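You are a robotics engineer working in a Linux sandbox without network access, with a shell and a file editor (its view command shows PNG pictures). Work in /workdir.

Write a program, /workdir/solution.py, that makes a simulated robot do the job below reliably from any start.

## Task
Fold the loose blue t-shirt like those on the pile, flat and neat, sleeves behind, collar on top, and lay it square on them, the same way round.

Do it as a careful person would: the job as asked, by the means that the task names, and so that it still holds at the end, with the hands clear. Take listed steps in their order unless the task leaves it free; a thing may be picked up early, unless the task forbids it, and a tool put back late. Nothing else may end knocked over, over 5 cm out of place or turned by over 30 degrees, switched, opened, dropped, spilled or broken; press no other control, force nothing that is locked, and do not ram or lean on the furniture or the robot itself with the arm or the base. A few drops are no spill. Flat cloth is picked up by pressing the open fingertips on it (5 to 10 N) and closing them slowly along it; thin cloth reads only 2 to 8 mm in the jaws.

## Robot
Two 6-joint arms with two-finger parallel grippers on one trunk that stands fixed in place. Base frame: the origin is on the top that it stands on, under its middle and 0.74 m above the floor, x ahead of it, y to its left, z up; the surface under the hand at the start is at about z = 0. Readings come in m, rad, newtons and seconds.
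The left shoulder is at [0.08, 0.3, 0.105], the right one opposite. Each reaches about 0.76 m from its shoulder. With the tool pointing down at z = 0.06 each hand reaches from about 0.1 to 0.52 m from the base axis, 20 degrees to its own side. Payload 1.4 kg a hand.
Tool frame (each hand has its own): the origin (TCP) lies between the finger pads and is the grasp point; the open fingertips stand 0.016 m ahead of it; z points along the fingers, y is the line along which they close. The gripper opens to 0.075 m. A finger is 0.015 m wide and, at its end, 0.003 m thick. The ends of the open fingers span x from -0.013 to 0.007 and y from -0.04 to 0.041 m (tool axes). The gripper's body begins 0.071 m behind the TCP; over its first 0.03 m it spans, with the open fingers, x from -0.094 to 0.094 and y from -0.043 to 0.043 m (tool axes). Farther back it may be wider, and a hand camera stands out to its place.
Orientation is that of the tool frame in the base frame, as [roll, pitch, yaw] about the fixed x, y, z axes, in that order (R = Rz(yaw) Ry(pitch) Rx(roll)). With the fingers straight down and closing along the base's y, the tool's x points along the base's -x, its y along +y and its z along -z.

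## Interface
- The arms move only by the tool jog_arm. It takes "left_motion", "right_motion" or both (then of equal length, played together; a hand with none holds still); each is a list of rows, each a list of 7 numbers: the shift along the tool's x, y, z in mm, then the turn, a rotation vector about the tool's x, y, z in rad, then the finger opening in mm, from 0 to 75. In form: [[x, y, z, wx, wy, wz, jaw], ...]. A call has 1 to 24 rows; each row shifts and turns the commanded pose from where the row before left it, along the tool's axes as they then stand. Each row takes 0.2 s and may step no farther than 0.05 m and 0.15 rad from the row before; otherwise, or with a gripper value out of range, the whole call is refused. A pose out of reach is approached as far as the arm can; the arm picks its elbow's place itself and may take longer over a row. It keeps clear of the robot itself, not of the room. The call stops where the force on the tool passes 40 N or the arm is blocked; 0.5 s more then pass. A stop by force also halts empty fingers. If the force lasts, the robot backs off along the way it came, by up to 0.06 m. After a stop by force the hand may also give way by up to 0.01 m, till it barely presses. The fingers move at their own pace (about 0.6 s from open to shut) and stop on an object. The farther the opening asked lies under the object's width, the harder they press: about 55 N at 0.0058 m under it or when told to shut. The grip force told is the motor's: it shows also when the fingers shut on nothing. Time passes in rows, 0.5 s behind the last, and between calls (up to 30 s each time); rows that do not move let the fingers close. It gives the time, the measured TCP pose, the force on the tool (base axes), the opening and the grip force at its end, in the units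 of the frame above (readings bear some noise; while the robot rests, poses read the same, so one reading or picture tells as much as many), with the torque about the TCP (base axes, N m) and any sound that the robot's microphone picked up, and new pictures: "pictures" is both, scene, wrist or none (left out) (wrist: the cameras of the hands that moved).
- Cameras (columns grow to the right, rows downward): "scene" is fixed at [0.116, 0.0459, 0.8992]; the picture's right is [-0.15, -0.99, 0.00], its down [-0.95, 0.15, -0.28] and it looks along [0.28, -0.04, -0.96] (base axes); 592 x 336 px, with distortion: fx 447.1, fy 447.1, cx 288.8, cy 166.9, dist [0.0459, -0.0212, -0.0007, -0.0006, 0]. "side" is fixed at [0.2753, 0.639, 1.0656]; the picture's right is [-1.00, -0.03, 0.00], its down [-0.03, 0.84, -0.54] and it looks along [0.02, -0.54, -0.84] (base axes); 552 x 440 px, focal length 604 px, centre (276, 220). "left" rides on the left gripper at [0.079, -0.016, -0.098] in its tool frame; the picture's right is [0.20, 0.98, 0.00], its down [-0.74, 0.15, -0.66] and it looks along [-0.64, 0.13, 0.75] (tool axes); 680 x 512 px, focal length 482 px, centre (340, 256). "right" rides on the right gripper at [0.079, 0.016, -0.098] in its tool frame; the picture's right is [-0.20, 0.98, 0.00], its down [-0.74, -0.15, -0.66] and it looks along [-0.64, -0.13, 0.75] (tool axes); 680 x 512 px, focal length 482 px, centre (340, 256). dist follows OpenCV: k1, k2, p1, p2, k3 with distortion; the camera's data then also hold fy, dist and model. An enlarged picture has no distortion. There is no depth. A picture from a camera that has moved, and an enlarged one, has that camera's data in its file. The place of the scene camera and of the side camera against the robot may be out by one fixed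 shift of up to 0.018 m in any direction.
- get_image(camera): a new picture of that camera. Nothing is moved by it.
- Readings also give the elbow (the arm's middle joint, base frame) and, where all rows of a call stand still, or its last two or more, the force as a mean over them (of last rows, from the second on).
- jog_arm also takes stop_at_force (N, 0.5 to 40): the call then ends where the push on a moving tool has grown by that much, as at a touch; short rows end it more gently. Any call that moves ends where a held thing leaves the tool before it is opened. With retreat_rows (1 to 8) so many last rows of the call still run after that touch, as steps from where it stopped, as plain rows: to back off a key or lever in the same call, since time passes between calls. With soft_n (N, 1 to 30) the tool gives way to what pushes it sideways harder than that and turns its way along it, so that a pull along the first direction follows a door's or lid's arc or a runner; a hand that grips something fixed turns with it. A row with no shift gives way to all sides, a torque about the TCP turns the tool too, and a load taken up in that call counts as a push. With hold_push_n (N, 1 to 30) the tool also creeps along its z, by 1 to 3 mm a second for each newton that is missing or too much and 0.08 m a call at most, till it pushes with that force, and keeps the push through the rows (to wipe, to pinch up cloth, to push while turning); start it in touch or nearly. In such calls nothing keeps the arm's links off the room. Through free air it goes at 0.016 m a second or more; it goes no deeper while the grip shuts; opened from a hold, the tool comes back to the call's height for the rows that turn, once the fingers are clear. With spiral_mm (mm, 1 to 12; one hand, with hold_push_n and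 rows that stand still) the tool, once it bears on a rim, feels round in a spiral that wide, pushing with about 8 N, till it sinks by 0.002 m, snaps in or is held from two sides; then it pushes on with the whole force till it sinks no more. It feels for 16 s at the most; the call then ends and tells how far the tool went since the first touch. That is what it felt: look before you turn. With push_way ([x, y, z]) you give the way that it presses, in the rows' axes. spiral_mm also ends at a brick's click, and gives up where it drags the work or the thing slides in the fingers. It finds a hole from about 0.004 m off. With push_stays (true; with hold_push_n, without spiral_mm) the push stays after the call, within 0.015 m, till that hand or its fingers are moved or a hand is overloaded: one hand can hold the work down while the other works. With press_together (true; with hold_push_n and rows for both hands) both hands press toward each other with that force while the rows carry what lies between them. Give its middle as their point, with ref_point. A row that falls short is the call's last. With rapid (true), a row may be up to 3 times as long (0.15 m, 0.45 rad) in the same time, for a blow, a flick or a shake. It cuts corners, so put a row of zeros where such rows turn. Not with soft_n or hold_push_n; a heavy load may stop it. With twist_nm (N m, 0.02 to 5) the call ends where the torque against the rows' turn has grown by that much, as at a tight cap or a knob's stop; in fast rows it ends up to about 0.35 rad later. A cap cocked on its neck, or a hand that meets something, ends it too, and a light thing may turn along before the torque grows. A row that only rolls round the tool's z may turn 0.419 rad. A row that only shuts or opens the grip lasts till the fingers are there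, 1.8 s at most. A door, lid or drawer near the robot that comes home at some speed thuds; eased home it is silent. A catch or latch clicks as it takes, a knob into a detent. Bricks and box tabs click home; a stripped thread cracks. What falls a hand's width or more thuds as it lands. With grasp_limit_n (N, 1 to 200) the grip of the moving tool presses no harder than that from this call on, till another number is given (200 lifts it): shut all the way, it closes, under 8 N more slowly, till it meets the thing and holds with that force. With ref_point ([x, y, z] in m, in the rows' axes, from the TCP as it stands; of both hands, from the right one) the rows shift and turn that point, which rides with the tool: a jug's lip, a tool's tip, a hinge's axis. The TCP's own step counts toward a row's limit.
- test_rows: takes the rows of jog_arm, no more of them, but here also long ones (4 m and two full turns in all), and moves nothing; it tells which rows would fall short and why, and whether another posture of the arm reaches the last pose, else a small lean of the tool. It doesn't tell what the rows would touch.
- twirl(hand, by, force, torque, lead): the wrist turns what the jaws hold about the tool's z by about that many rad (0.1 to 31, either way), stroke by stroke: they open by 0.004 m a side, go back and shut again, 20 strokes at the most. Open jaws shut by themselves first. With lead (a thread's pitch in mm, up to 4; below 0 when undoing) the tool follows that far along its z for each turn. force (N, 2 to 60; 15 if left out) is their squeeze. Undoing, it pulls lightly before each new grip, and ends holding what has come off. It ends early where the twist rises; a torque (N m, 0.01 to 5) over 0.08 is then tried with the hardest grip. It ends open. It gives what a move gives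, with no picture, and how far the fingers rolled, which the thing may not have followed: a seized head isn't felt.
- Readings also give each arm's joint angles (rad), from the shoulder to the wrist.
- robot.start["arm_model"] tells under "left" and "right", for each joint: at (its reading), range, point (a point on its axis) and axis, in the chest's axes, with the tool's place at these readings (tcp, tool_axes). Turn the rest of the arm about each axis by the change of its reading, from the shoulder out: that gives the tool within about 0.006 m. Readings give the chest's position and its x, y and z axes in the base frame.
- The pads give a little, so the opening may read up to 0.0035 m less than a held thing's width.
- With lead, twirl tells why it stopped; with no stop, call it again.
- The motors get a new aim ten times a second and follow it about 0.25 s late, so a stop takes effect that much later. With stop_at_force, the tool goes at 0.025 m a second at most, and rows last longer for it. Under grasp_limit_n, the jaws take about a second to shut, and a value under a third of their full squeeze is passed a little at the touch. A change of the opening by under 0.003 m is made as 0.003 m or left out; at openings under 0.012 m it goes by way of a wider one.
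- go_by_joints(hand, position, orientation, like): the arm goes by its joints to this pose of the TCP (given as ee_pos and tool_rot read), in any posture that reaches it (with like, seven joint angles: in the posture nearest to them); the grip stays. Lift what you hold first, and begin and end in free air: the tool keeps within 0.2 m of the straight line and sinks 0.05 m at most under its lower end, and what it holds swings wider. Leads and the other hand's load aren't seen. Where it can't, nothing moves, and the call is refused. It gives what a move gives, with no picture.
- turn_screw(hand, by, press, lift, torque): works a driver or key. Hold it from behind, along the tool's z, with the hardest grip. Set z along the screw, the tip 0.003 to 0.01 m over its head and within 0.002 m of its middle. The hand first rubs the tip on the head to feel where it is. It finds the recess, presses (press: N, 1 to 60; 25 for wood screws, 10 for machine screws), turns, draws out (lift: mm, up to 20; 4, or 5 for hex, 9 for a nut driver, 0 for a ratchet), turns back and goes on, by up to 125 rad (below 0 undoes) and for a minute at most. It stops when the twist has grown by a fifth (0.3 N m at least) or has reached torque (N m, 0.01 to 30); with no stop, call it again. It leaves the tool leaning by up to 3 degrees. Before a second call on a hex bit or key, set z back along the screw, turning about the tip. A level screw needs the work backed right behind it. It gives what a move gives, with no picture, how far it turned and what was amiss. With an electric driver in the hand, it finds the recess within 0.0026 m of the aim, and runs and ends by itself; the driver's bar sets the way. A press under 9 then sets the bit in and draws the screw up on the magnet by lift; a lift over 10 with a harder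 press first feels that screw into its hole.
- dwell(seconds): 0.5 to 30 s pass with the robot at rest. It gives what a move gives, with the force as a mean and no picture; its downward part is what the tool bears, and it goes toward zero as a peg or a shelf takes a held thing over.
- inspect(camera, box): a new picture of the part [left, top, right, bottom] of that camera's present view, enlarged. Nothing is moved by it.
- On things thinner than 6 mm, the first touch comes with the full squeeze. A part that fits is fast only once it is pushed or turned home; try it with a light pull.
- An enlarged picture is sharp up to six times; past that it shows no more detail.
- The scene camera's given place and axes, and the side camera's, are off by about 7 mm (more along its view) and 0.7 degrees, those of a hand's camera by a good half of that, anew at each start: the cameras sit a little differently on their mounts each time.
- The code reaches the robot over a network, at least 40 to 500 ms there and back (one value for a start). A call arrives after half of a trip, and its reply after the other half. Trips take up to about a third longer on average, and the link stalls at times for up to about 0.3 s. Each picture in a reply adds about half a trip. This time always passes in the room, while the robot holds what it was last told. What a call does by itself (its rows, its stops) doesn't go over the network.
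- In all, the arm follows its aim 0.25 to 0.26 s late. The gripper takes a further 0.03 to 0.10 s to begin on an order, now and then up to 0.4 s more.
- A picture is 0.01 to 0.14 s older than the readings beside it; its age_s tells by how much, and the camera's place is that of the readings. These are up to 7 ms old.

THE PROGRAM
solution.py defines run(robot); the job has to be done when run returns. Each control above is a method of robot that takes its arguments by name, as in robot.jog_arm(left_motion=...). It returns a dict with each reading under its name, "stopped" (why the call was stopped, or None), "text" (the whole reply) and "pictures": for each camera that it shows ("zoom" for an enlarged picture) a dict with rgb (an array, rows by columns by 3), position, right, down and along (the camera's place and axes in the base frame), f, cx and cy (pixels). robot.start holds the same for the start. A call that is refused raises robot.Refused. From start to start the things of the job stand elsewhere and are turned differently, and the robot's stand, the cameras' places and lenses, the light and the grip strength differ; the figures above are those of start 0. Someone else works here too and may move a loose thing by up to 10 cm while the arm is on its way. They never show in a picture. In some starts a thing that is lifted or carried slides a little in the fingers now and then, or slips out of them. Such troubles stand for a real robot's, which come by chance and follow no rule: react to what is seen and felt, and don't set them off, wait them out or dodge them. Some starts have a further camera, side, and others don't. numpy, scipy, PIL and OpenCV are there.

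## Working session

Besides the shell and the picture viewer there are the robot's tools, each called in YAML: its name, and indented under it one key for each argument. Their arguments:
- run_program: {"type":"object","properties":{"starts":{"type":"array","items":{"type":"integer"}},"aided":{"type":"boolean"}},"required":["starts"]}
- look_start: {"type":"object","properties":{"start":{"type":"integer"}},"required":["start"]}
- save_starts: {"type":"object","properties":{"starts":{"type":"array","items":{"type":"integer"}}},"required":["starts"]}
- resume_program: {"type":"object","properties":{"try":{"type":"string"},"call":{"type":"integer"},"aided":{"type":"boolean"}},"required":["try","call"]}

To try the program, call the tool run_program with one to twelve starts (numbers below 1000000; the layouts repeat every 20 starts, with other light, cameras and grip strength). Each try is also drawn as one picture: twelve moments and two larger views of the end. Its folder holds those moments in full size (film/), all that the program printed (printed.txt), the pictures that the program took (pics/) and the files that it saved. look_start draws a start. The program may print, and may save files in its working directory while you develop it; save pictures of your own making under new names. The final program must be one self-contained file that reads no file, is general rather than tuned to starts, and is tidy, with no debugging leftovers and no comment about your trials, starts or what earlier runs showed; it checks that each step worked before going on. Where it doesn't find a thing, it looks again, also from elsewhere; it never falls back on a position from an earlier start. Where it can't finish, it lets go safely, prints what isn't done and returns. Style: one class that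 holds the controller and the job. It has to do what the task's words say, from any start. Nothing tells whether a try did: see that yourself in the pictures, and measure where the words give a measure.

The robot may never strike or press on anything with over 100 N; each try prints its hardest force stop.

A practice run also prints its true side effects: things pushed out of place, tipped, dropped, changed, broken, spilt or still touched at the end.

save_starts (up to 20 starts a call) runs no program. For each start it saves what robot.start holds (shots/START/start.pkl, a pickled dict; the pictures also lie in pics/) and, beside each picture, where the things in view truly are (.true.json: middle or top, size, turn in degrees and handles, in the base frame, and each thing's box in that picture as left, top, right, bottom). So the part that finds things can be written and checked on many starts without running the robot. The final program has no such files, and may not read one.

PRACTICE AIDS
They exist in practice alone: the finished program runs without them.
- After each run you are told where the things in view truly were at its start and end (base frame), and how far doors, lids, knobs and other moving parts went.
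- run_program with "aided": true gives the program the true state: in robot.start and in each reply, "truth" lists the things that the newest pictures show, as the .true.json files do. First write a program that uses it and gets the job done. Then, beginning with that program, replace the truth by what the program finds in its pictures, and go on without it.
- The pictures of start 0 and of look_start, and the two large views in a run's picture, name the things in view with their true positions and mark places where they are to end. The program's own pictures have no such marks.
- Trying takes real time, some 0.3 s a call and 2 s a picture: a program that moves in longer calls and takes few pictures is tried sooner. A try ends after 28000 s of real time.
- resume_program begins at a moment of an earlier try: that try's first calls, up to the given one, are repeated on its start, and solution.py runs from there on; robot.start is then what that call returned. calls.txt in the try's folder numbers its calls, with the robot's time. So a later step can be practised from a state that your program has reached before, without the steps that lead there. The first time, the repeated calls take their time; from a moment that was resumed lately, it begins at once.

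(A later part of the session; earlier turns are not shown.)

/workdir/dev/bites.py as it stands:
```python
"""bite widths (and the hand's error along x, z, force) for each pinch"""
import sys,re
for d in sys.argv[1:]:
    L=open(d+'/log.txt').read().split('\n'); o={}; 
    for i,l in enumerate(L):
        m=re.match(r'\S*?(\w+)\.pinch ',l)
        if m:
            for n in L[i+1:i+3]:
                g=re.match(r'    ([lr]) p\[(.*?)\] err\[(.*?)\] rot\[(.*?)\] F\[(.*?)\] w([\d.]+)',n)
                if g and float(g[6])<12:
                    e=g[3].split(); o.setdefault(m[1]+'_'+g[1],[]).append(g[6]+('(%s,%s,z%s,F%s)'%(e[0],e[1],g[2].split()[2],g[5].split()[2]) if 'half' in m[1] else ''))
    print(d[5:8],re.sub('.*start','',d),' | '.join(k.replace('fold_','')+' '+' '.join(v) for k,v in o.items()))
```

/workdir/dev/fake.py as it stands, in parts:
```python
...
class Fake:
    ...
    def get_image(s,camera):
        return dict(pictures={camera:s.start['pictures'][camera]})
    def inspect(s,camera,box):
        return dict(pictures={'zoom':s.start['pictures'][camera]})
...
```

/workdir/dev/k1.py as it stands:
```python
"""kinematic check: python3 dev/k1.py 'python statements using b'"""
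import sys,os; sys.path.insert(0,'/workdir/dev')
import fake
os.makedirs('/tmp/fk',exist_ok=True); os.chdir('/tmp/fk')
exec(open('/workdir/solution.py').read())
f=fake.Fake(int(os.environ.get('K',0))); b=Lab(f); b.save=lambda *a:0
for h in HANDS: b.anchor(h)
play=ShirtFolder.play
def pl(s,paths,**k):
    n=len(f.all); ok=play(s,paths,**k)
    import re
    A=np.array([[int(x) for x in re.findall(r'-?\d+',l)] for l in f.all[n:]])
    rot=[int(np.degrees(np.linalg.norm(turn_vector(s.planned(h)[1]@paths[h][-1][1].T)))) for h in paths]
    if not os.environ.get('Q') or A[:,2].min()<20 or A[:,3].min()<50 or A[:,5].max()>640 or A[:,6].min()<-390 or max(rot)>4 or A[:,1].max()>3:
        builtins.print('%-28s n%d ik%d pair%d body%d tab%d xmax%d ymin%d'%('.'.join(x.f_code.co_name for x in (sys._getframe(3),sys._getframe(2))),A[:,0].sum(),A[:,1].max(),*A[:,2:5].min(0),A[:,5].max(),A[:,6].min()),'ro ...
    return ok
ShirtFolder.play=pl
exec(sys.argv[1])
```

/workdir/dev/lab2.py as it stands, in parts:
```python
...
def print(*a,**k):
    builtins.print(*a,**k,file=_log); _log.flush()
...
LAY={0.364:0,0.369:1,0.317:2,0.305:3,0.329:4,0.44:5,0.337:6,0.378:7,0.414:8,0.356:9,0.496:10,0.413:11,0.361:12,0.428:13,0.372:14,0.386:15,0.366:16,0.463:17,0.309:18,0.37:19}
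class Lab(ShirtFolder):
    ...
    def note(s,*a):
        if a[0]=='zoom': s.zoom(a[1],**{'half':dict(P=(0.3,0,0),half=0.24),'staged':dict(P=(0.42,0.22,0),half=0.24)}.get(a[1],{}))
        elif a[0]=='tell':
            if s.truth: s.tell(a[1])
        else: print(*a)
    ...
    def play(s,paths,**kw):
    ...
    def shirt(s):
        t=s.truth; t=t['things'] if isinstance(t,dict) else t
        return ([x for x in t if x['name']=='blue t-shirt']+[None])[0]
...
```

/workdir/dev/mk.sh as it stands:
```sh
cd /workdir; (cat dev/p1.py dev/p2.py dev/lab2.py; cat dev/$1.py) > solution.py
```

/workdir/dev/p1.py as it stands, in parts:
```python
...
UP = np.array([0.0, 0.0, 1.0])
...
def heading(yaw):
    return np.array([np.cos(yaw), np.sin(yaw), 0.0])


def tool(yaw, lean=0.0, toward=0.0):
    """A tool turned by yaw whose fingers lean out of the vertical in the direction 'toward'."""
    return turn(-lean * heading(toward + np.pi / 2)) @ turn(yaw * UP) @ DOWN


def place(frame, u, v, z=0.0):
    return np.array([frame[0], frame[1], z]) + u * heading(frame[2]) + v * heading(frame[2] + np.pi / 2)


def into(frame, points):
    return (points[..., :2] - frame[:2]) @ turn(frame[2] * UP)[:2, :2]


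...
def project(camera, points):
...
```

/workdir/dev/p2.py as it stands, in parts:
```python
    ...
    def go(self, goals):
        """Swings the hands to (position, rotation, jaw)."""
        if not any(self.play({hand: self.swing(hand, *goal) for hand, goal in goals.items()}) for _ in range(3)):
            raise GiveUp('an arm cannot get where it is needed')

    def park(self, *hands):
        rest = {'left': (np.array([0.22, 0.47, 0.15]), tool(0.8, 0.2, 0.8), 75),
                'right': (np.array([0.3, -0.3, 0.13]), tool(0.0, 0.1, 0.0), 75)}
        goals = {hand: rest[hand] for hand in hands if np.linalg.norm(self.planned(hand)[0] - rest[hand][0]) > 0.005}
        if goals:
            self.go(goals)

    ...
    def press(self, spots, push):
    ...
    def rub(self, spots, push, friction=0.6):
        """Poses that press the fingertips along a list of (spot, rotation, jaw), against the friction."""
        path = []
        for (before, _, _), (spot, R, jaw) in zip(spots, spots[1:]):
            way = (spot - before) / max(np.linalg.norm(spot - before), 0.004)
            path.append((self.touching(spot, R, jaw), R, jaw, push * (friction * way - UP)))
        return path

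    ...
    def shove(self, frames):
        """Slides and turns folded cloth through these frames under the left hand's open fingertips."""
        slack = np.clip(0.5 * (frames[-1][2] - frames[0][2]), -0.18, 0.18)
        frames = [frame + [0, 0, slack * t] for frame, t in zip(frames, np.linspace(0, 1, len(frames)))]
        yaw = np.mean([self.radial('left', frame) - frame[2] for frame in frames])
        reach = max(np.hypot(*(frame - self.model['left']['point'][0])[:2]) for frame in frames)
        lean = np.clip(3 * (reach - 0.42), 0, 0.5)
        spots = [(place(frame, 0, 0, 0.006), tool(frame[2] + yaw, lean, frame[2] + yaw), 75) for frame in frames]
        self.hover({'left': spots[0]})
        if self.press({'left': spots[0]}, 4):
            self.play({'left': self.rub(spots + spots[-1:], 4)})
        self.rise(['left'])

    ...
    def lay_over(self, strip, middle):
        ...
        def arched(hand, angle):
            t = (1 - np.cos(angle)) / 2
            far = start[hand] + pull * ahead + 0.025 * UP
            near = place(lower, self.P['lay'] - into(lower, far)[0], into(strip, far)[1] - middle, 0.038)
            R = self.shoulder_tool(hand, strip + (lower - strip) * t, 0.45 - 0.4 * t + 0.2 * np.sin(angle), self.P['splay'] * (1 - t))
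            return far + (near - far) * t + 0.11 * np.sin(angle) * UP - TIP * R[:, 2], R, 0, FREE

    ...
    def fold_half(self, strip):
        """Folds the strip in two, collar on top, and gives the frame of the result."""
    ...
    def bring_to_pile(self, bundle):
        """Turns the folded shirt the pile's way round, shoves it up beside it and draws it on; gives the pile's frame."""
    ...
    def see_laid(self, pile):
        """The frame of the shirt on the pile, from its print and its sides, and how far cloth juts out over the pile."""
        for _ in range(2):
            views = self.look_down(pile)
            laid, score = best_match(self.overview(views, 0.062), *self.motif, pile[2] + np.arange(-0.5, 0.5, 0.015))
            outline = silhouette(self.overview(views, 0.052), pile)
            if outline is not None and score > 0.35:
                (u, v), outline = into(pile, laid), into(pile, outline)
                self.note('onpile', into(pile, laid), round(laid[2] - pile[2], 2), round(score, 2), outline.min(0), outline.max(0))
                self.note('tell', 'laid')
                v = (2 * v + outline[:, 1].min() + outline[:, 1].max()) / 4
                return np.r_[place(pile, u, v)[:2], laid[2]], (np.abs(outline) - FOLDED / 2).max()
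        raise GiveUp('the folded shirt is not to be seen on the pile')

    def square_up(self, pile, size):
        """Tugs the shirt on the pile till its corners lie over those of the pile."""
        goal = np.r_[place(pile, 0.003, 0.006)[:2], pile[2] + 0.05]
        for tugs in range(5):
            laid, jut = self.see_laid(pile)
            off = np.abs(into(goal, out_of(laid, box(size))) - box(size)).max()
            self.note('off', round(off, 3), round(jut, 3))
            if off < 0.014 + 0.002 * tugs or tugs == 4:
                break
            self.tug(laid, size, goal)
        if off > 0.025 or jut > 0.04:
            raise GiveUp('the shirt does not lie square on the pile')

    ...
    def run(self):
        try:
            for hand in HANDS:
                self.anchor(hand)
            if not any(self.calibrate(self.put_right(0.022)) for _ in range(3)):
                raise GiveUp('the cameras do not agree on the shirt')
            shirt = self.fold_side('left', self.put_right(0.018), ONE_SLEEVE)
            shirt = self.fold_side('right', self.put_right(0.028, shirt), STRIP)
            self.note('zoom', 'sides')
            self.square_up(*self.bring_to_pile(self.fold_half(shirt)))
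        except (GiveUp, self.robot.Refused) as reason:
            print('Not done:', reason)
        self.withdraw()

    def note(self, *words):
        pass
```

View /workdir/runs/027_start179/film.png

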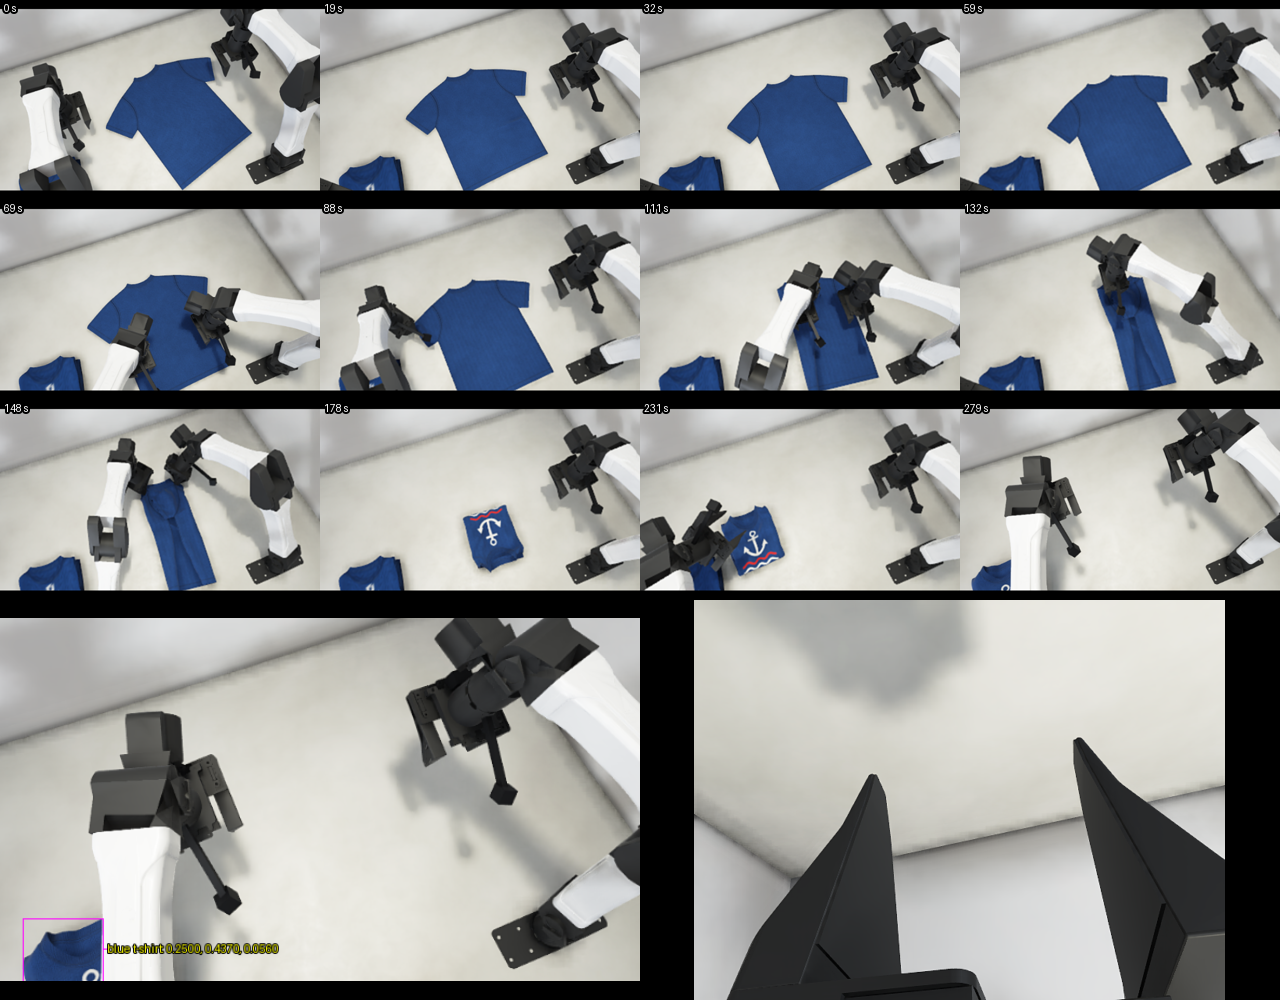

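```bash
cd /workdir && python3 - <<'E'
p=open('dev/p2.py').read()
def rep(a,b,n=1):
    global p
    assert p.count(a)==n,(a,p.count(a)); p=p.replace(a,b)
rep("v = (2 * v + outline[:, 1].min() + outline[:, 1].max()) / 4","v = (v + outline[:, 1].min() + outline[:, 1].max()) / 3")
rep("place(pile, 0.003, 0.006)[:2], pile[2] + 0.05]","place(pile, 0.004, 0.002)[:2], pile[2] + 0.045]")
rep("off < 0.014 + 0.002 * tugs","off < 0.013 + 0.002 * tugs")
rep("into(strip, far)[1] - middle, 0.038)","into(strip, far)[1] - middle + self.P['shear'], 0.038)")
rep("if self.press({'left': spots[0]}, 4):\n            self.play({'left': self.rub(spots + spots[-1:], 4)})","if self.press({'left': spots[0]}, self.P['shove']):\n            self.play({'left': self.rub(spots + spots[-1:], self.P['shove'])})")
rep("            self.square_up(*self.bring_to_pile(self.fold_half(shirt)))\n","            pile, size = self.bring_to_pile(self.fold_half(shirt))\n            self.square_up(pile, size)\n            self.note('oblique', pile)\n")
open('dev/p2.py','w').write(p)
l=open('dev/lab2.py').read()
import re
l=re.sub(r"P=dict\(mirror.*\n","P=dict(mirror=0.21,depth=0.045,jaw=65,tilt=0.07,push=3.0,lean=0.48,inset=0.008,splay=0.35,lay=0.418,wipe=0.015,offset=(0.0,0.016),bias=0.06,height=0.12,tug_depth=0.034,tug_jaw=48,tug_tilt=0.14,shear=0.005,shove=4)\n",l)
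l=l.replace("        elif a[0]=='tell':","""        elif a[0]=='oblique':
            pile=a[1]; c=np.array([pile[0],pile[1],0.05])
            s.go({'left':(np.array([0.2,0.55,0.3]),tool(0.9,0.3,0.9),75)})
            b=np.arctan2(c[1]+0.25,c[0]-0.2); s.go({'right':(c*[1,1,0]-0.3*heading(b)+0.11*UP,tool(b,0.6,b),75)})
            v=s.robot.get_image(camera='right')['pictures']['right']; uv=project(v,c[None])[0]
            r=s.robot.inspect(camera='right',box=[int(max(0,uv[0]-230)),int(max(0,uv[1]-130)),int(min(680,uv[0]+230)),int(min(512,uv[1]+130))]); cv2.imwrite('oblique.png',r['pictures']['zoom']['rgb'][...,::-1])
            s.park('right')
        elif a[0]=='tell':""")
open('dev/lab2.py','w').write(l)
E
cat > dev/e23.py <<'E'
VS=[dict(),dict(shove=7),dict(shove=2.5)]
def trial(robot):
    b=Lab(robot); k=LAY[b.shirt()['centre'][0]]
    V=VS[[2,4,5,6,8,9,10,13,15,16,17,19].index(k)%3]
    b.P=dict(b.P,**V); print('variant',V)
    b.run()
E
sh dev/mk.sh e23; python3 dev/k1.py "
for c in ([0.24,0.53,0.05],[0.32,0.37,0.05]):
    c=np.array(c); b.go({'left':(np.array([0.2,0.55,0.3]),tool(0.9,0.3,0.9),75)})
    a=np.arctan2(c[1]+0.25,c[0]-0.2); b.go({'right':(c*[1,1,0]-0.3*heading(a)+0.11*UP,tool(a,0.6,a),75)}); b.park('right')
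"
```

```text
go.<genexpr>                 n11 ik0 pair510 body114 tab196 xmax545 ymin240 rot [0]
go.<genexpr>                 n16 ik0 pair86 body105 tab115 xmax569 ymin-345 rot [0]
go.<genexpr>                 n16 ik0 pair115 body72 tab121 xmax485 ymin-349 rot [0]
go.<genexpr>                 n1 ik0 pair495 body115 tab307 xmax248 ymin240 rot [0]
go.<genexpr>                 n14 ik0 pair210 body82 tab116 xmax458 ymin-345 rot [0]
go.<genexpr>                 n14 ik0 pair234 body72 tab120 xmax451 ymin-349 rot [0]
```

run_program:
  starts: [182,184,185,186,188,189,190,193,195,196,197,199]
  aided: true

```text
start 182: the program ran to its end; ended at 311 s after 145 calls; force stops 0; side effects: none; picture: runs/028_start182/film.png
truly, at the start (base frame, m): blue t-shirt middle [0.317, 0.018, 0.002], its own corners (two of the hem, then the upper outer ends) [[0.046, -0.072, 0.002], [0.145, 0.246, 0.002], [0.502, 0.225, 0.003], [0.351, -0.257, 0.003]], the middle of its top edge [0.51, -0.042, 0.002], 100% lying open
truly, at the end (base frame, m): blue t-shirt middle [0.25, 0.53, 0.055], its own corners (two of the hem, then the upper outer ends) [[0.291, 0.623, 0.047], [0.36, 0.504, 0.048], [0.275, 0.48, 0.053], [0.297, 0.523, 0.047]], the middle of its top edge [0.344, 0.583, 0.045], 27% lying open; folded blue t-shirt middle [0.252, 0.531, 0.031], turned -62.0 degrees; folded blue t-shirt middle [0.257, 0.517, 0.01], turned -65.0 degrees

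start 184: the program ran to its end; ended at 287 s after 139 calls; force stops 0; side effects: none; picture: runs/028_start184/film.png
truly, at the start (base frame, m): blue t-shirt middle [0.329, -0.058, 0.002], its own corners (two of the hem, then the upper outer ends) [[0.153, -0.283, 0.002], [0.06, 0.037, 0.002], [0.369, 0.216, 0.003], [0.509, -0.269, 0.003]], the middle of its top edge [0.524, -0.002, 0.002], 100% lying open; folded blue t-shirt middle [0.317, 0.372, 0.031], turned -115.0 degrees; folded blue t-shirt middle [0.31, 0.37, 0.01], turned -118.0 degrees
truly, at the end (base frame, m): blue t-shirt middle [0.317, 0.368, 0.055], its own corners (two of the hem, then the upper outer ends) [[0.426, 0.38, 0.048], [0.363, 0.259, 0.048], [0.362, 0.363, 0.046], [0.324, 0.441, 0.05]], the middle of its top edge [0.415, 0.336, 0.049], 27% lying open; folded blue t-shirt middle [0.317, 0.376, 0.031], turned -115.0 degrees; folded blue t-shirt middle [0.31, 0.37, 0.01], turned -118.0 degrees
truly, parts that move: right small pail handle turns from 0 (shut) to 266 (open) degrees: -0 at the start, -0 to -0 on the way, -0 at the end

start 185: the program ran to its end; ended at 322 s after 145 calls; force stops 0; side effects: none; picture: runs/028_start185/film.png
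truly, at the start (base frame, m): blue t-shirt middle [0.44, 0.081, 0.002], its own corners (two of the hem, then the upper outer ends) [[0.233, -0.115, 0.002], [0.188, 0.215, 0.002], [0.52, 0.346, 0.003], [0.588, -0.154, 0.003]], the middle of its top edge [0.641, 0.108, 0.002], 100% lying open; folded blue t-shirt middle [0.241, 0.469, 0.031], turned -74.0 degrees; folded blue t-shirt middle [0.243, 0.466, 0.01], turned -77.0 degrees
truly, at the end (base frame, m): blue t-shirt middle [0.245, 0.465, 0.056], its own corners (two of the hem, then the upper outer ends) [[0.319, 0.532, 0.048], [0.332, 0.399, 0.046], [0.284, 0.501, 0.047], [0.215, 0.514, 0.05]], the middle of its top edge [0.344, 0.503, 0.042], 27% lying open; folded blue t-shirt middle [0.235, 0.476, 0.031], turned -73.0 degrees; folded blue t-shirt middle [0.242, 0.467, 0.01], turned -76.0 degrees

start 186: the program ran to its end; ended at 296 s after 130 calls; force stops 0; side effects: none; picture: runs/028_start186/film.png
truly, at the start (base frame, m): blue t-shirt middle [0.337, -0.035, 0.002], its own corners (two of the hem, then the upper outer ends) [[0.08, -0.158, 0.002], [0.139, 0.17, 0.002], [0.495, 0.193, 0.003], [0.405, -0.304, 0.003]], the middle of its top edge [0.537, -0.071, 0.002], 100% lying open; folded blue t-shirt middle [0.297, 0.416, 0.031], turned -104.0 degrees; folded blue t-shirt middle [0.293, 0.407, 0.01], turned -107.0 degrees
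truly, at the end (base frame, m): blue t-shirt middle [0.291, 0.405, 0.054], its own corners (two of the hem, then the upper outer ends) [[0.381, 0.446, 0.047], [0.343, 0.313, 0.045], [0.32, 0.375, 0.046], [0.319, 0.402, 0.046]], the middle of its top edge [0.402, 0.379, 0.042], 28% lying open; folded blue t-shirt middle [0.295, 0.425, 0.031], turned -105.0 degrees; folded blue t-shirt middle [0.293, 0.407, 0.01], turned -107.0 degrees
truly, parts that move: right small pail handle turns from 0 (shut) to 266 (open) degrees: -0 at the start, -0 to -0 on the way, -0 at the end

start 188: the program ran to its end; ended at 271 s after 128 calls; force stops 0; side effects: none; picture: runs/028_start188/film.png
truly, at the start (base frame, m): blue t-shirt middle [0.414, 0.0, 0.002], its own corners (two of the hem, then the upper outer ends) [[0.208, -0.198, 0.002], [0.161, 0.132, 0.002], [0.492, 0.266, 0.003], [0.563, -0.234, 0.003]], the middle of its top edge [0.615, 0.028, 0.002], 100% lying open; folded blue t-shirt middle [0.241, 0.47, 0.031], turned -96.0 degrees; folded blue t-shirt middle [0.239, 0.457, 0.01], turned -99.0 degrees
truly, at the end (base frame, m): blue t-shirt middle [0.231, 0.469, 0.055], its own corners (two of the hem, then the upper outer ends) [[0.324, 0.525, 0.048], [0.306, 0.392, 0.046], [0.269, 0.499, 0.046], [0.225, 0.552, 0.053]], the middle of its top edge [0.34, 0.465, 0.043], 27% lying open; folded blue t-shirt middle [0.24, 0.474, 0.031], turned -96.0 degrees; folded blue t-shirt middle [0.239, 0.457, 0.01], turned -99.0 degrees
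truly, parts that move: right small pail handle turns from 0 (shut) to 266 (open) degrees: -0 at the start, -0 to -0 on the way, -0 at the end

start 189: the program ran to its end; ended at 304 s after 141 calls; force stops 0; side effects: none; picture: runs/028_start189/film.png
truly, at the start (base frame, m): blue t-shirt middle [0.356, -0.066, 0.002], its own corners (two of the hem, then the upper outer ends) [[0.113, -0.216, 0.002], [0.137, 0.116, 0.002], [0.488, 0.177, 0.003], [0.453, -0.326, 0.003]], the middle of its top edge [0.558, -0.081, 0.002], 100% lying open; folded blue t-shirt middle [0.313, 0.448, 0.031], turned -87.0 degrees; folded blue t-shirt middle [0.313, 0.441, 0.01], turned -90.0 degrees
truly, at the end (base frame, m): blue t-shirt middle [0.306, 0.449, 0.056], its own corners (two of the hem, then the upper outer ends) [[0.388, 0.519, 0.048], [0.388, 0.388, 0.046], [0.349, 0.482, 0.06], [0.323, 0.476, 0.046]], the middle of its top edge [0.414, 0.462, 0.043], 26% lying open; folded blue t-shirt middle [0.313, 0.455, 0.031], turned -86.0 degrees; folded blue t-shirt middle [0.316, 0.443, 0.01], turned -89.0 degrees
truly, parts that move: right small pail handle turns from 0 (shut) to 266 (open) degrees: -0 at the start, -0 to -0 on the way, -0 at the end

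start 190: the program ran to its end; ended at 299 s after 137 calls; force stops 0; side effects: none; picture: runs/028_start190/film.png
truly, at the start (base frame, m): blue t-shirt middle [0.496, 0.056, 0.002], its own corners (two of the hem, then the upper outer ends) [[0.292, -0.144, 0.002], [0.242, 0.186, 0.002], [0.57, 0.321, 0.002], [0.648, -0.176, 0.003]], the middle of its top edge [0.697, 0.087, 0.002], 100% lying open; folded blue t-shirt middle [0.27, 0.468, 0.031], turned -122.0 degrees; folded blue t-shirt middle [0.263, 0.466, 0.01], turned -125.0 degrees
truly, at the end (base frame, m): blue t-shirt middle [0.259, 0.474, 0.055], its own corners (two of the hem, then the upper outer ends) [[0.353, 0.467, 0.047], [0.277, 0.369, 0.046], [0.318, 0.469, 0.047], [0.283, 0.544, 0.052]], the middle of its top edge [0.352, 0.423, 0.043], 27% lying open; folded blue t-shirt middle [0.27, 0.472, 0.031], turned -123.0 degrees; folded blue t-shirt middle [0.263, 0.466, 0.01], turned -125.0 degrees

start 193: the program ran to its end; ended at 313 s after 137 calls; force stops 0; side effects: none; picture: runs/028_start193/film.png
truly, at the start (base frame, m): blue t-shirt middle [0.428, 0.038, 0.002], its own corners (two of the hem, then the upper outer ends) [[0.202, -0.136, 0.002], [0.191, 0.197, 0.002], [0.535, 0.294, 0.003], [0.551, -0.21, 0.003]], the middle of its top edge [0.631, 0.045, 0.002], 100% lying open; folded blue t-shirt middle [0.224, 0.483, 0.031], turned -89.0 degrees; folded blue t-shirt middle [0.223, 0.474, 0.01], turned -92.0 degrees
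truly, at the end (base frame, m): blue t-shirt middle [0.227, 0.475, 0.056], its own corners (two of the hem, then the upper outer ends) [[0.323, 0.529, 0.048], [0.314, 0.404, 0.046], [0.216, 0.418, 0.052], [0.236, 0.462, 0.046]], the middle of its top edge [0.328, 0.485, 0.05], 25% lying open; folded blue t-shirt middle [0.222, 0.486, 0.031], turned -88.0 degrees; folded blue t-shirt middle [0.223, 0.474, 0.01], turned -92.0 degrees

start 195: the program ran to its end; ended at 297 s after 142 calls; force stops 0; side effects: none; picture: runs/028_start195/film.png
truly, at the start (base frame, m): blue t-shirt middle [0.386, 0.009, 0.002], its own corners (two of the hem, then the upper outer ends) [[0.126, -0.109, 0.002], [0.192, 0.217, 0.002], [0.548, 0.234, 0.003], [0.449, -0.261, 0.003]], the middle of its top edge [0.585, -0.031, 0.002], 100% lying open; folded blue t-shirt middle [0.243, 0.469, 0.031], turned -71.0 degrees; folded blue t-shirt middle [0.245, 0.464, 0.01], turned -74.0 degrees
truly, at the end (base frame, m): blue t-shirt middle [0.236, 0.473, 0.056], its own corners (two of the hem, then the upper outer ends) [[0.292, 0.557, 0.047], [0.331, 0.432, 0.047], [0.275, 0.516, 0.047], [0.191, 0.522, 0.056]], the middle of its top edge [0.336, 0.512, 0.043], 26% lying open; folded blue t-shirt middle [0.24, 0.472, 0.031], turned -71.0 degrees; folded blue t-shirt middle [0.245, 0.464, 0.01], turned -74.0 degrees

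start 196: the program ran to its end; ended at 307 s after 139 calls; force stops 0; side effects: none; picture: runs/028_start196/film.png
truly, at the start (base frame, m): blue t-shirt middle [0.366, -0.02, 0.002], its own corners (two of the hem, then the upper outer ends) [[0.094, -0.107, 0.002], [0.197, 0.21, 0.002], [0.553, 0.185, 0.003], [0.398, -0.295, 0.003]], the middle of its top edge [0.559, -0.082, 0.002], 100% lying open; folded blue t-shirt middle [0.276, 0.437, 0.031], turned -119.0 degrees; folded blue t-shirt middle [0.269, 0.435, 0.01], turned -122.0 degrees
truly, at the end (base frame, m): blue t-shirt middle [0.274, 0.436, 0.055], its own corners (two of the hem, then the upper outer ends) [[0.372, 0.438, 0.048], [0.318, 0.343, 0.047], [0.332, 0.442, 0.049], [0.293, 0.513, 0.055]], the middle of its top edge [0.361, 0.386, 0.049], 25% lying open; folded blue t-shirt middle [0.276, 0.437, 0.031], turned -119.0 degrees; folded blue t-shirt middle [0.269, 0.435, 0.01], turned -122.0 degrees
truly, parts that move: right small pail handle turns from 0 (shut) to 266 (open) degrees: -0 at the start, -0 to -0 on the way, -0 at the end

start 197: the program ran to its end; ended at 283 s after 128 calls; force stops 0; side effects: none; picture: runs/028_start197/film.png
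truly, at the start (base frame, m): blue t-shirt middle [0.463, 0.008, 0.002], its own corners (two of the hem, then the upper outer ends) [[0.216, -0.135, 0.002], [0.249, 0.197, 0.002], [0.602, 0.248, 0.003], [0.553, -0.254, 0.003]], the middle of its top edge [0.665, -0.011, 0.002], 100% lying open; folded blue t-shirt middle [0.28, 0.474, 0.031], turned -92.0 degrees; folded blue t-shirt middle [0.279, 0.463, 0.01], turned -94.0 degrees
truly, at the end (base frame, m): blue t-shirt middle [0.274, 0.476, 0.054], its own corners (two of the hem, then the upper outer ends) [[0.367, 0.536, 0.05], [0.345, 0.396, 0.046], [0.321, 0.515, 0.047], [0.269, 0.515, 0.046]], the middle of its top edge [0.385, 0.47, 0.043], 27% lying open; folded blue t-shirt middle [0.28, 0.475, 0.031], turned -92.0 degrees; folded blue t-shirt middle [0.279, 0.463, 0.01], turned -94.0 degrees

start 199: the program ran to its end; ended at 311 s after 139 calls; force stops 0; side effects: none; picture: runs/028_start199/film.png
truly, at the start (base frame, m): blue t-shirt middle [0.37, -0.066, 0.002], its own corners (two of the hem, then the upper outer ends) [[0.187, -0.285, 0.002], [0.104, 0.037, 0.002], [0.418, 0.207, 0.003], [0.544, -0.282, 0.003]], the middle of its top edge [0.566, -0.016, 0.002], 100% lying open; folded blue t-shirt middle [0.256, 0.432, 0.031], turned -91.0 degrees; folded blue t-shirt middle [0.255, 0.422, 0.01], turned -93.0 degrees
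truly, at the end (base frame, m): blue t-shirt middle [0.262, 0.431, 0.056], its own corners (two of the hem, then the upper outer ends) [[0.349, 0.484, 0.048], [0.334, 0.354, 0.055], [0.31, 0.462, 0.054], [0.295, 0.406, 0.046]], the middle of its top edge [0.367, 0.434, 0.042], 25% lying open; folded blue t-shirt middle [0.253, 0.439, 0.031], turned -89.0 degrees; folded blue t-shirt middle [0.254, 0.423, 0.01], turned -93.0 degrees
truly, parts that move: right small pail handle turns from 0 (shut) to 266 (open) degrees: -0 at the start, -0 to -0 on the way, -0 at the end
```

```bash
cd /workdir; python3 dev/ev.py runs/028_*; python3 dev/bites.py runs/028_* | cut -d'|' -f3-; grep "STOP\|Not done\|Trace" runs/028_*/log.txt | cut -c1-200; python3 dev/stage.py runs/028_* | tail -4; python3 dev/last.py dev/o2.png 6 runs/028_*; python3 -c "
import cv2,glob,numpy as np
ims=[]
for f in sorted(glob.glob('runs/028_*/oblique.png')):
    im=cv2.resize(cv2.imread(f),(460,260),interpolation=cv2.INTER_AREA); im=(255*(im/255.)**0.75).astype(np.uint8); cv2.putText(im,f[14:17],(3,14),0,0.5,(0,0,200),2); ims.append(im)
while len(ims)%4: ims.append(ims[0]*0)
cv2.imwrite('dev/o.png',np.vstack([np.hstack(ims[i:i+4]) for i in range(0,len(ims),4)]))"
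```

```text
182 u -98..105 neck 106,-5 hem 77 89 v -100..77 mid 8 -11 rot 0.01 top 0.083 low 48 pile moved [-2.  3.] {}
182 u -105..101 neck 106,3 hem 78 83 v -98..93 mid 5 -2 rot -0.06 top 0.081 low 42 pile moved [-2.  3.] {}
184 u -89..112 neck 106,5 hem 97 91 v -104..83 mid 13 -10 rot 0.03 top 0.082 low 52 pile moved [-2.  4.] {'shove': 7}
185 u -90..117 neck 113,5 hem 95 83 v -100..91 mid 16 -4 rot 0.05 top 0.083 low 50 pile moved [-3.  7.] {'shove': 2.5}
185 u -90..110 neck 112,-6 hem 97 70 v -101..84 mid 15 -9 rot 0.02 top 0.083 low 49 pile moved [-4.  8.] {'shove': 2.5}
186 u -102..112 neck 115,-17 hem 78 75 v -112..78 mid 11 -17 rot -0.02 top 0.081 low 44 pile moved [-4.  8.] {}
188 u -105..103 neck 100,2 hem 78 74 v -95..87 mid 2 -4 rot 0.03 top 0.077 low 48 pile moved [-1.  4.] {'shove': 7}
189 u -85..117 neck 112,7 hem 89 92 v -101..82 mid 18 -10 rot 0.04 top 0.081 low 55 pile moved [-3.  6.] {'shove': 2.5}
189 u -110..100 neck 101,-0 hem 79 70 v -100..79 mid -0 -10 rot -0.04 top 0.08 low 56 pile moved [0. 7.] {'shove': 2.5}
190 u -101..98 neck 95,4 hem 72 62 v -95..90 mid 2 -2 rot -0.01 top 0.078 low 43 pile moved [-2.  3.] {}
193 u -94..108 neck 106,-5 hem 102 89 v -104..79 mid 10 -12 rot -0.06 top 0.085 low 48 pile moved [-2.  3.] {'shove': 7}
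195 u -102..100 neck 104,7 hem 77 73 v -83..97 mid 5 7 rot 0.00 top 0.086 low 50 pile moved [-2.  4.] {'shove': 2.5}
196 u -109..89 neck 96,-5 hem 80 64 v -103..83 mid -2 -10 rot -0.06 top 0.082 low 42 pile moved [0. 0.] {}
196 u -99..103 neck 99,-3 hem 83 82 v -92..90 mid 5 -1 rot 0.05 top 0.086 low 43 pile moved [0. 0.] {}
197 u -106..101 neck 105,-1 hem 85 68 v -93..97 mid 4 2 rot 0.01 top 0.08 low 49 pile moved [-0.  1.] {'shove': 7}
199 u -82..114 neck 117,-3 hem 96 93 v -92..88 mid 22 -2 rot 0.03 top 0.084 low 55 pile moved [-3.  7.] {'shove': 2.5}
199 u -85..109 neck 114,-7 hem 97 80 v -93..85 mid 19 -4 rot 0.02 top 0.088 low 54 pile moved [-3.  7.] {'shove': 2.5}
 take_shoulders_l 3.2 | take_shoulders_r 2.5 | drag_l 6.8 | tug_l 6.1
 take_shoulders_l 3.3 | take_shoulders_r 2.7 | drag_l 8.7
 take_shoulders_l 4.4 | take_shoulders_r 3.1 | drag_l 8.8 | tug_l 9.1
 take_shoulders_l 4.4 | take_shoulders_r 2.9 | drag_l 5.3
 take_shoulders_l 3.3 | take_shoulders_r 3.7 | drag_l 7.5
 take_shoulders_l 3.8 | take_shoulders_r 4.3 | drag_l 5.9 | tug_l 4.2
 take_shoulders_l 5.4 | take_shoulders_r 2.5 | drag_l 8.6
 take_shoulders_l 3.0 | take_shoulders_r 0.0 2.2 | drag_l 8.1
 take_shoulders_l 3.4 | take_shoulders_r 2.5 | drag_l 7.2
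 take_shoulders_l 2.9 | take_shoulders_r 2.8 | drag_l 9.0 | tug_l 6.8
 take_shoulders_l 6.4 | take_shoulders_r 4.5 | drag_l 8.3
 take_shoulders_l 5.5 | take_shoulders_r 2.3 | drag_l 7.4 | tug_l 8.2
sides [ -1. 185. 169. 421. 412.  17.   2.   9.  30.] [ 3.  3.  6.  1.  2. 11.  4.  5.  3.]
half [ -1. 173. 175. 207.  26.  12.  -0.  -2.  43.] [ 4.  5.  7.  6.  8. 11.  7.  8.  5.]
staged [ -3. 174. 173. 206.  26.  12.   0.  -4.  40.] [ 5.  6.  7.  6.  7. 10.  7.  7.  3.]
laid [  5. 180. 176. 199.  24.   7. -10.  10.  82.] [5. 6. 7. 4. 7. 8. 8. 5. 3.]
```

View /workdir/dev/o2.png

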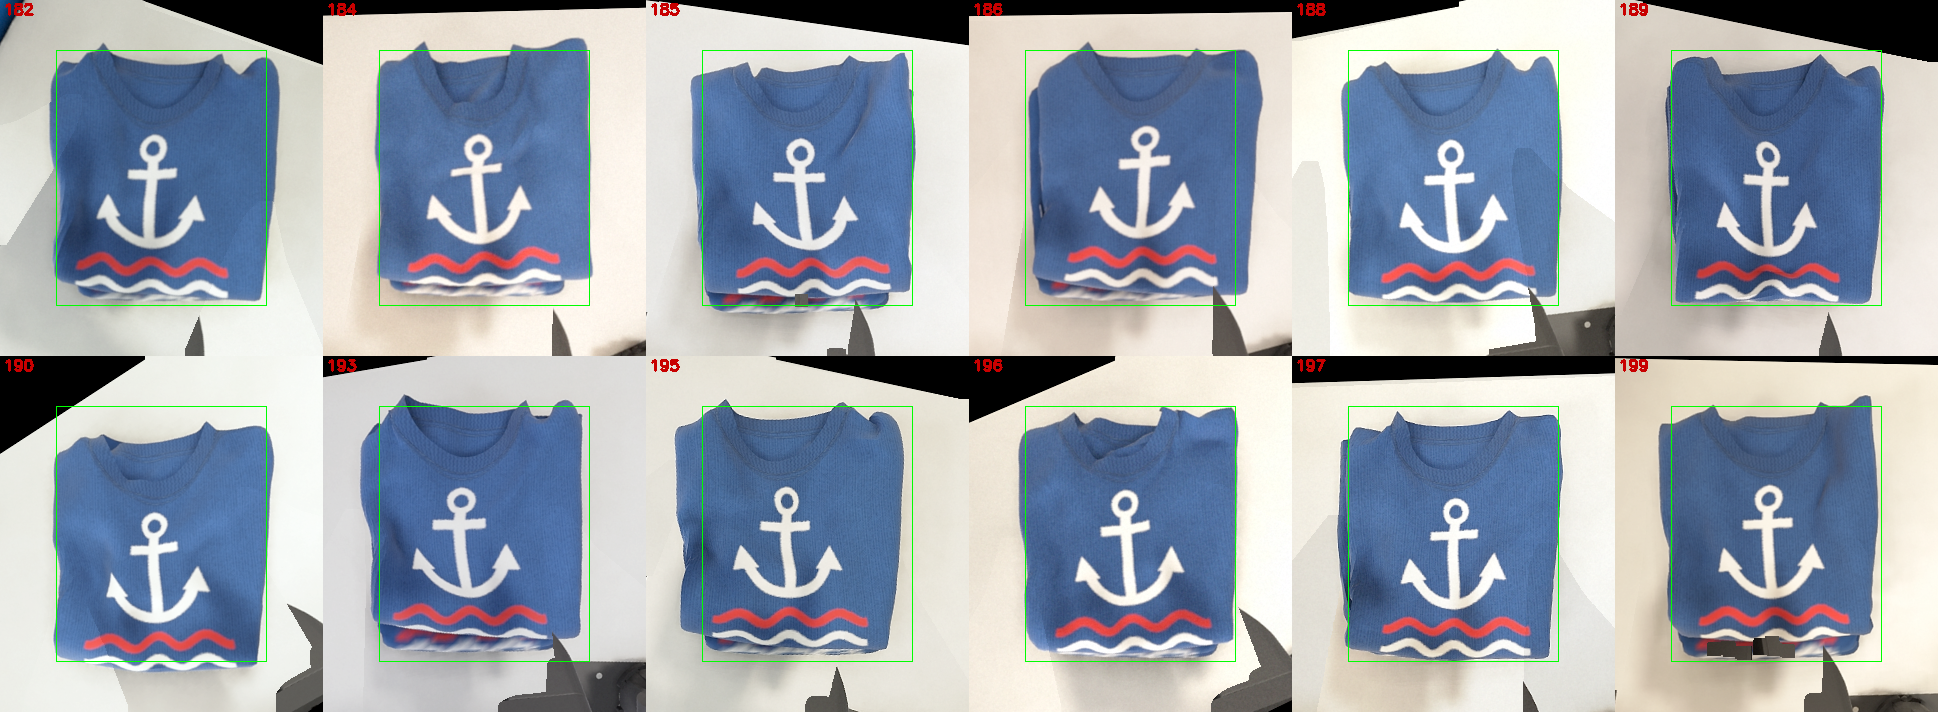

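View /workdir/dev/o.png

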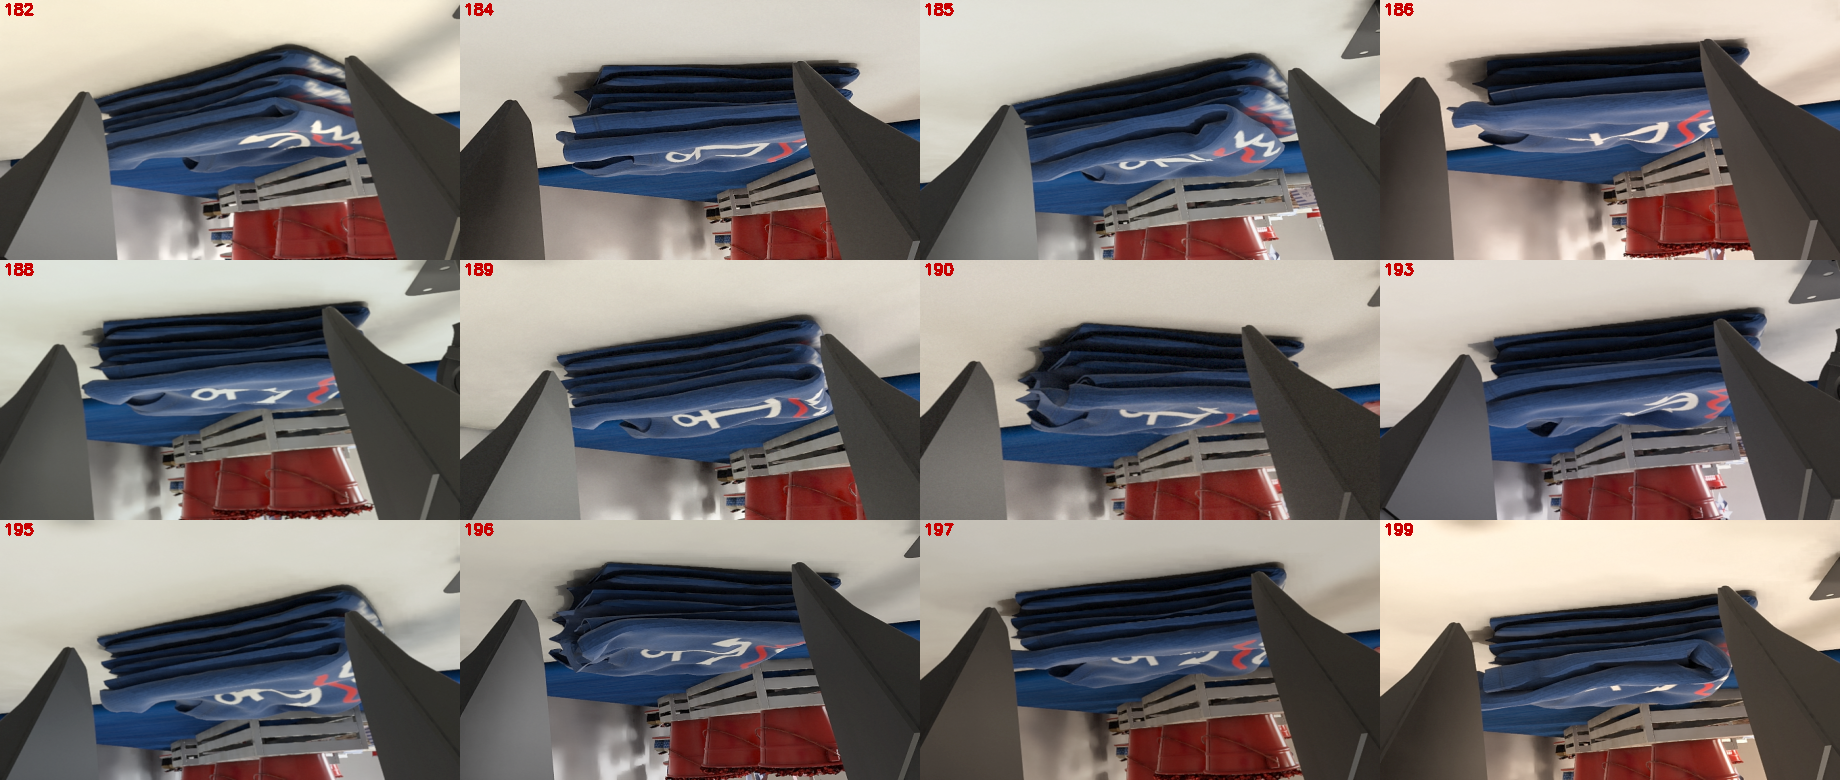

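```bash
cd /workdir && python3 dev/cmp.py runs/028_*; for d in 185 199 189 182 196; do echo $d; sed -n '/^held/,$p' runs/028_start$d/log.txt | grep -A1 "^held\|^onpile\|^off\|^tug \|tug.pinch\|tug.carry\|drag.carry" | grep -v "^--\|^laid\|hover\|let_go\| rt" | cut -c1-120; done
```

```text
182 pile err   -1   -5   -4 size 224 189 | true    7   -8   12 centroid   -2   -9 | print-true    1    3   78 | outline-true v   -0 u   -2
182 pile err   -1   -5   -4 size 224 189 | true    5    1  -60 centroid   -4    3 | print-true    1    9   60 | outline-true v    2 u   -1
184 pile err    1    5  -21 size 220 187 | true    9   -7   26 centroid    2   -4 | print-true    0   10   14 | outline-true v    2 u    2
185 pile err  -11    7    1 size 222 188 | true   12    3   71 centroid    4   -3 | print-true    5   -3   49 | outline-true v   -2 u    1
185 pile err  -11    7    1 size 222 188 | true   10   -0   40 centroid    3   -5 | print-true    5   -1   50 | outline-true v   -3 u   -2
186 pile err   -0   -2    7 size 221 187 | true    9   -9  -41 centroid   -3  -12 | print-true   -1    1   81 | outline-true v   -2 u   -2
188 pile err   -2    4    1 size 219 188 | true    0   -0   31 centroid  -10   -2 | print-true    5    1   39 | outline-true v   -1 u    5
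189 pile err   -5    4   -2 size 221 186 | true   13   -3   59 centroid    7   -1 | print-true    6    4   41 | outline-true v   -1 u   -3
189 pile err   -5    4   -2 size 221 186 | true   -0   -3  -25 centroid   -7    1 | print-true    5    4   35 | outline-true v    0 u    4
190 pile err   -9    1   -3 size 221 188 | true   -2   -0  -24 centroid  -13   -1 | print-true   -2    4   24 | outline-true v   -3 u    2
193 pile err    3   14   -6 size 222 190 | true   10   -9  -38 centroid    3   -8 | print-true   -1   12  128 | outline-true v    7 u   -4
195 pile err    1   11  -14 size 225 190 | true    5   11    4 centroid   -5    6 | print-true    1   -5   26 | outline-true v   -5 u    1
196 pile err   -3    3   -7 size 226 193 | true   -1  -10  -56 centroid  -11   -1 | print-true    1   11    6 | outline-true v    4 u   -1
196 pile err   -3    3   -7 size 226 193 | true    4   -1   52 centroid   -1   -2 | print-true    5    3   18 | outline-true v    0 u    3
197 pile err   -5    3    1 size 219 187 | true    4    3    9 centroid   -6    2 | print-true    1    1    1 | outline-true v   -2 u   -1
199 pile err   -4    5   -3 size 220 187 | true   17    7   62 centroid    7    1 | print-true   -3   -4   58 | outline-true v   -3 u   -5
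199 pile err   -4    5   -3 size 220 187 | true   14    6   54 centroid    6   -1 | print-true   -2   -5   36 | outline-true v   -3 u   -3
[ -3.   4.  -4. 222. 188.   7.  -1.  10.  -2.  -2.   2.   3.  44.  -1.  -0.]
[ 4.  5.  6.  2.  2.  6.  6. 43.  6.  4.  3.  5. 31.  3.  3.]
185
held [-0.013  0.053] -0.0020830628584738164
    l p[197 535  79] err[ 3 -3  1] rot[0 0 0] F[-1 -2  2] w8.6
onpile [0.017 0.   ] 0.12 0.69 [-0.107 -0.102] [0.133 0.104]
off 0.02 0.018
tug [ 0.06  -0.095] [ 0. -1.] [-0.016 -0.002] -0.08577652005290634
    l p[335 420  63] err[2 0 2] rot[ 1  0 -1] F[ 0 -1  6] w48.1
    l p[331 430  62] err[0 4 2] rot[ 2  1 -1] F[ 1 -4  6] w36.1
    l p[326 440  63] err[3 1 6] rot[ 1  0 -1] F[ 5 -1 10] w9.1
    l p[320 424  75] err[ 2  3 -3] rot[1 1 0] F[6 3 1] w9.1
onpile [ 0.015 -0.001] 0.09 0.68 [-0.107 -0.104] [0.123 0.098]
off 0.014 0.01
199
held [-0.013  0.051] -0.02853703372136529
    l p[241 506  79] err[1 0 1] rot[0 0 0] F[-4 -4 -2] w7.0
onpile [0.014 0.003] 0.12 0.77 [-0.106 -0.095] [0.129 0.102]
off 0.017 0.014
tug [ 0.06  -0.095] [ 0. -1.] [-0.013 -0.003] -0.07786040636766746
    l p[333 360  64] err[-1  0  3] rot[ 1  0 -1] F[-1  0  7] w47.6
    l p[332 371  63] err[-2  6  4] rot[ 3  0 -1] F[ 0 -3  7] w35.9
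    l p[331 384  64] err[-2  7  7] rot[ 3  0 -1] F[ 1 -1 13] w8.2
    l p[319 372  76] err[ 0  4 -2] rot[ 1  0 -1] F[5 1 2] w8.2
onpile [0.012 0.001] 0.09 0.76 [-0.106 -0.095] [0.128 0.1  ]
off 0.012 0.013
189
held [-0.014  0.058] 0.017746214390324422
    l p[288 523  78] err[-1 -4  0] rot[ 1 -2  0] F[ 1 -2  1] w5.9
onpile [0.019 0.001] 0.1 0.73 [-0.105 -0.104] [0.125 0.096]
off 0.02 0.01
tug [-0.114  0.   ] [-1.  0.] [-0.014  0.009] -0.06037237666156133
    l p[218 435  61] err[-3  0  1] rot[ 0  0 -1] F[-2  2 10] w48.0
    l p[225 436  63] err[-2  0  3] rot[0 0 0] F[-8 -2  4] w35.8
    l p[246 441  64] err[0 3 6] rot[ 1 -1  1] F[-6 -3  7] w4.2
    l p[219 446  78] err[-1 -1  0] rot[ 0 -1  0] F[3 3 2] w3.8
onpile [0.005 0.001] 0.01 0.75 [-0.106 -0.101] [0.114 0.095]
off 0.007 0.006
182
held [-0.015  0.055] -0.04374219278542446
    l p[206 574  80] err[-3 -7  3] rot[ 3 -2  1] F[-4 -6 -1] w6.7
onpile [ 0.008 -0.005] 0.09 0.7 [-0.107 -0.11 ] [0.117 0.093]
off 0.014 0.016
tug [-0.035  0.099] [0. 1.] [0.001 0.011] -0.03664287926390921
    l p[184 579  66] err[-4 -1  6] rot[1 0 0] F[-1  3 10] w47.9
    l p[189 573  67] err[-3 -2  8] rot[0 0 1] F[-1  6 10] w35.8
    l p[197 563  69] err[-6  2 12] rot[1 0 1] F[-1  6 12] w6.1
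    l p[184 582  79] err[-1 -1  1] rot[1 0 0] F[-1 -6 -1] w4.9
onpile [0.006 0.01 ] -0.0 0.73 [-0.109 -0.099] [0.118 0.106]
off 0.009 0.011
196
held [-0.022  0.055] -0.06310848162458482
    l p[288 513  79] err[-2 -2  2] rot[0 0 0] F[-7 -4 -1] w8.2
onpile [0.    0.001] -0.05 0.77 [-0.115 -0.109] [0.11  0.097]
off 0.016 0.015
tug [ 0.095 -0.075] [1. 0.] [0.01  0.011] 0.09709983960835407
    l p[308 328  63] err[0 0 3] rot[ 0  0 -1] F[2 0 8] w48.0
    l p[300 334  64] err[-2  3  4] rot[ 1  0 -1] F[ 6 -2  8] w35.8
    l p[291 339  65] err[3 0 8] rot[ 1 -1  0] F[ 3 -1 11] w6.8
    l p[318 336  79] err[ 1 -1  1] rot[0 0 0] F[-6  0 -2] w5.8
onpile [0.009 0.002] 0.07 0.81 [-0.102 -0.099] [0.117 0.098]
off 0.008 0.004
```

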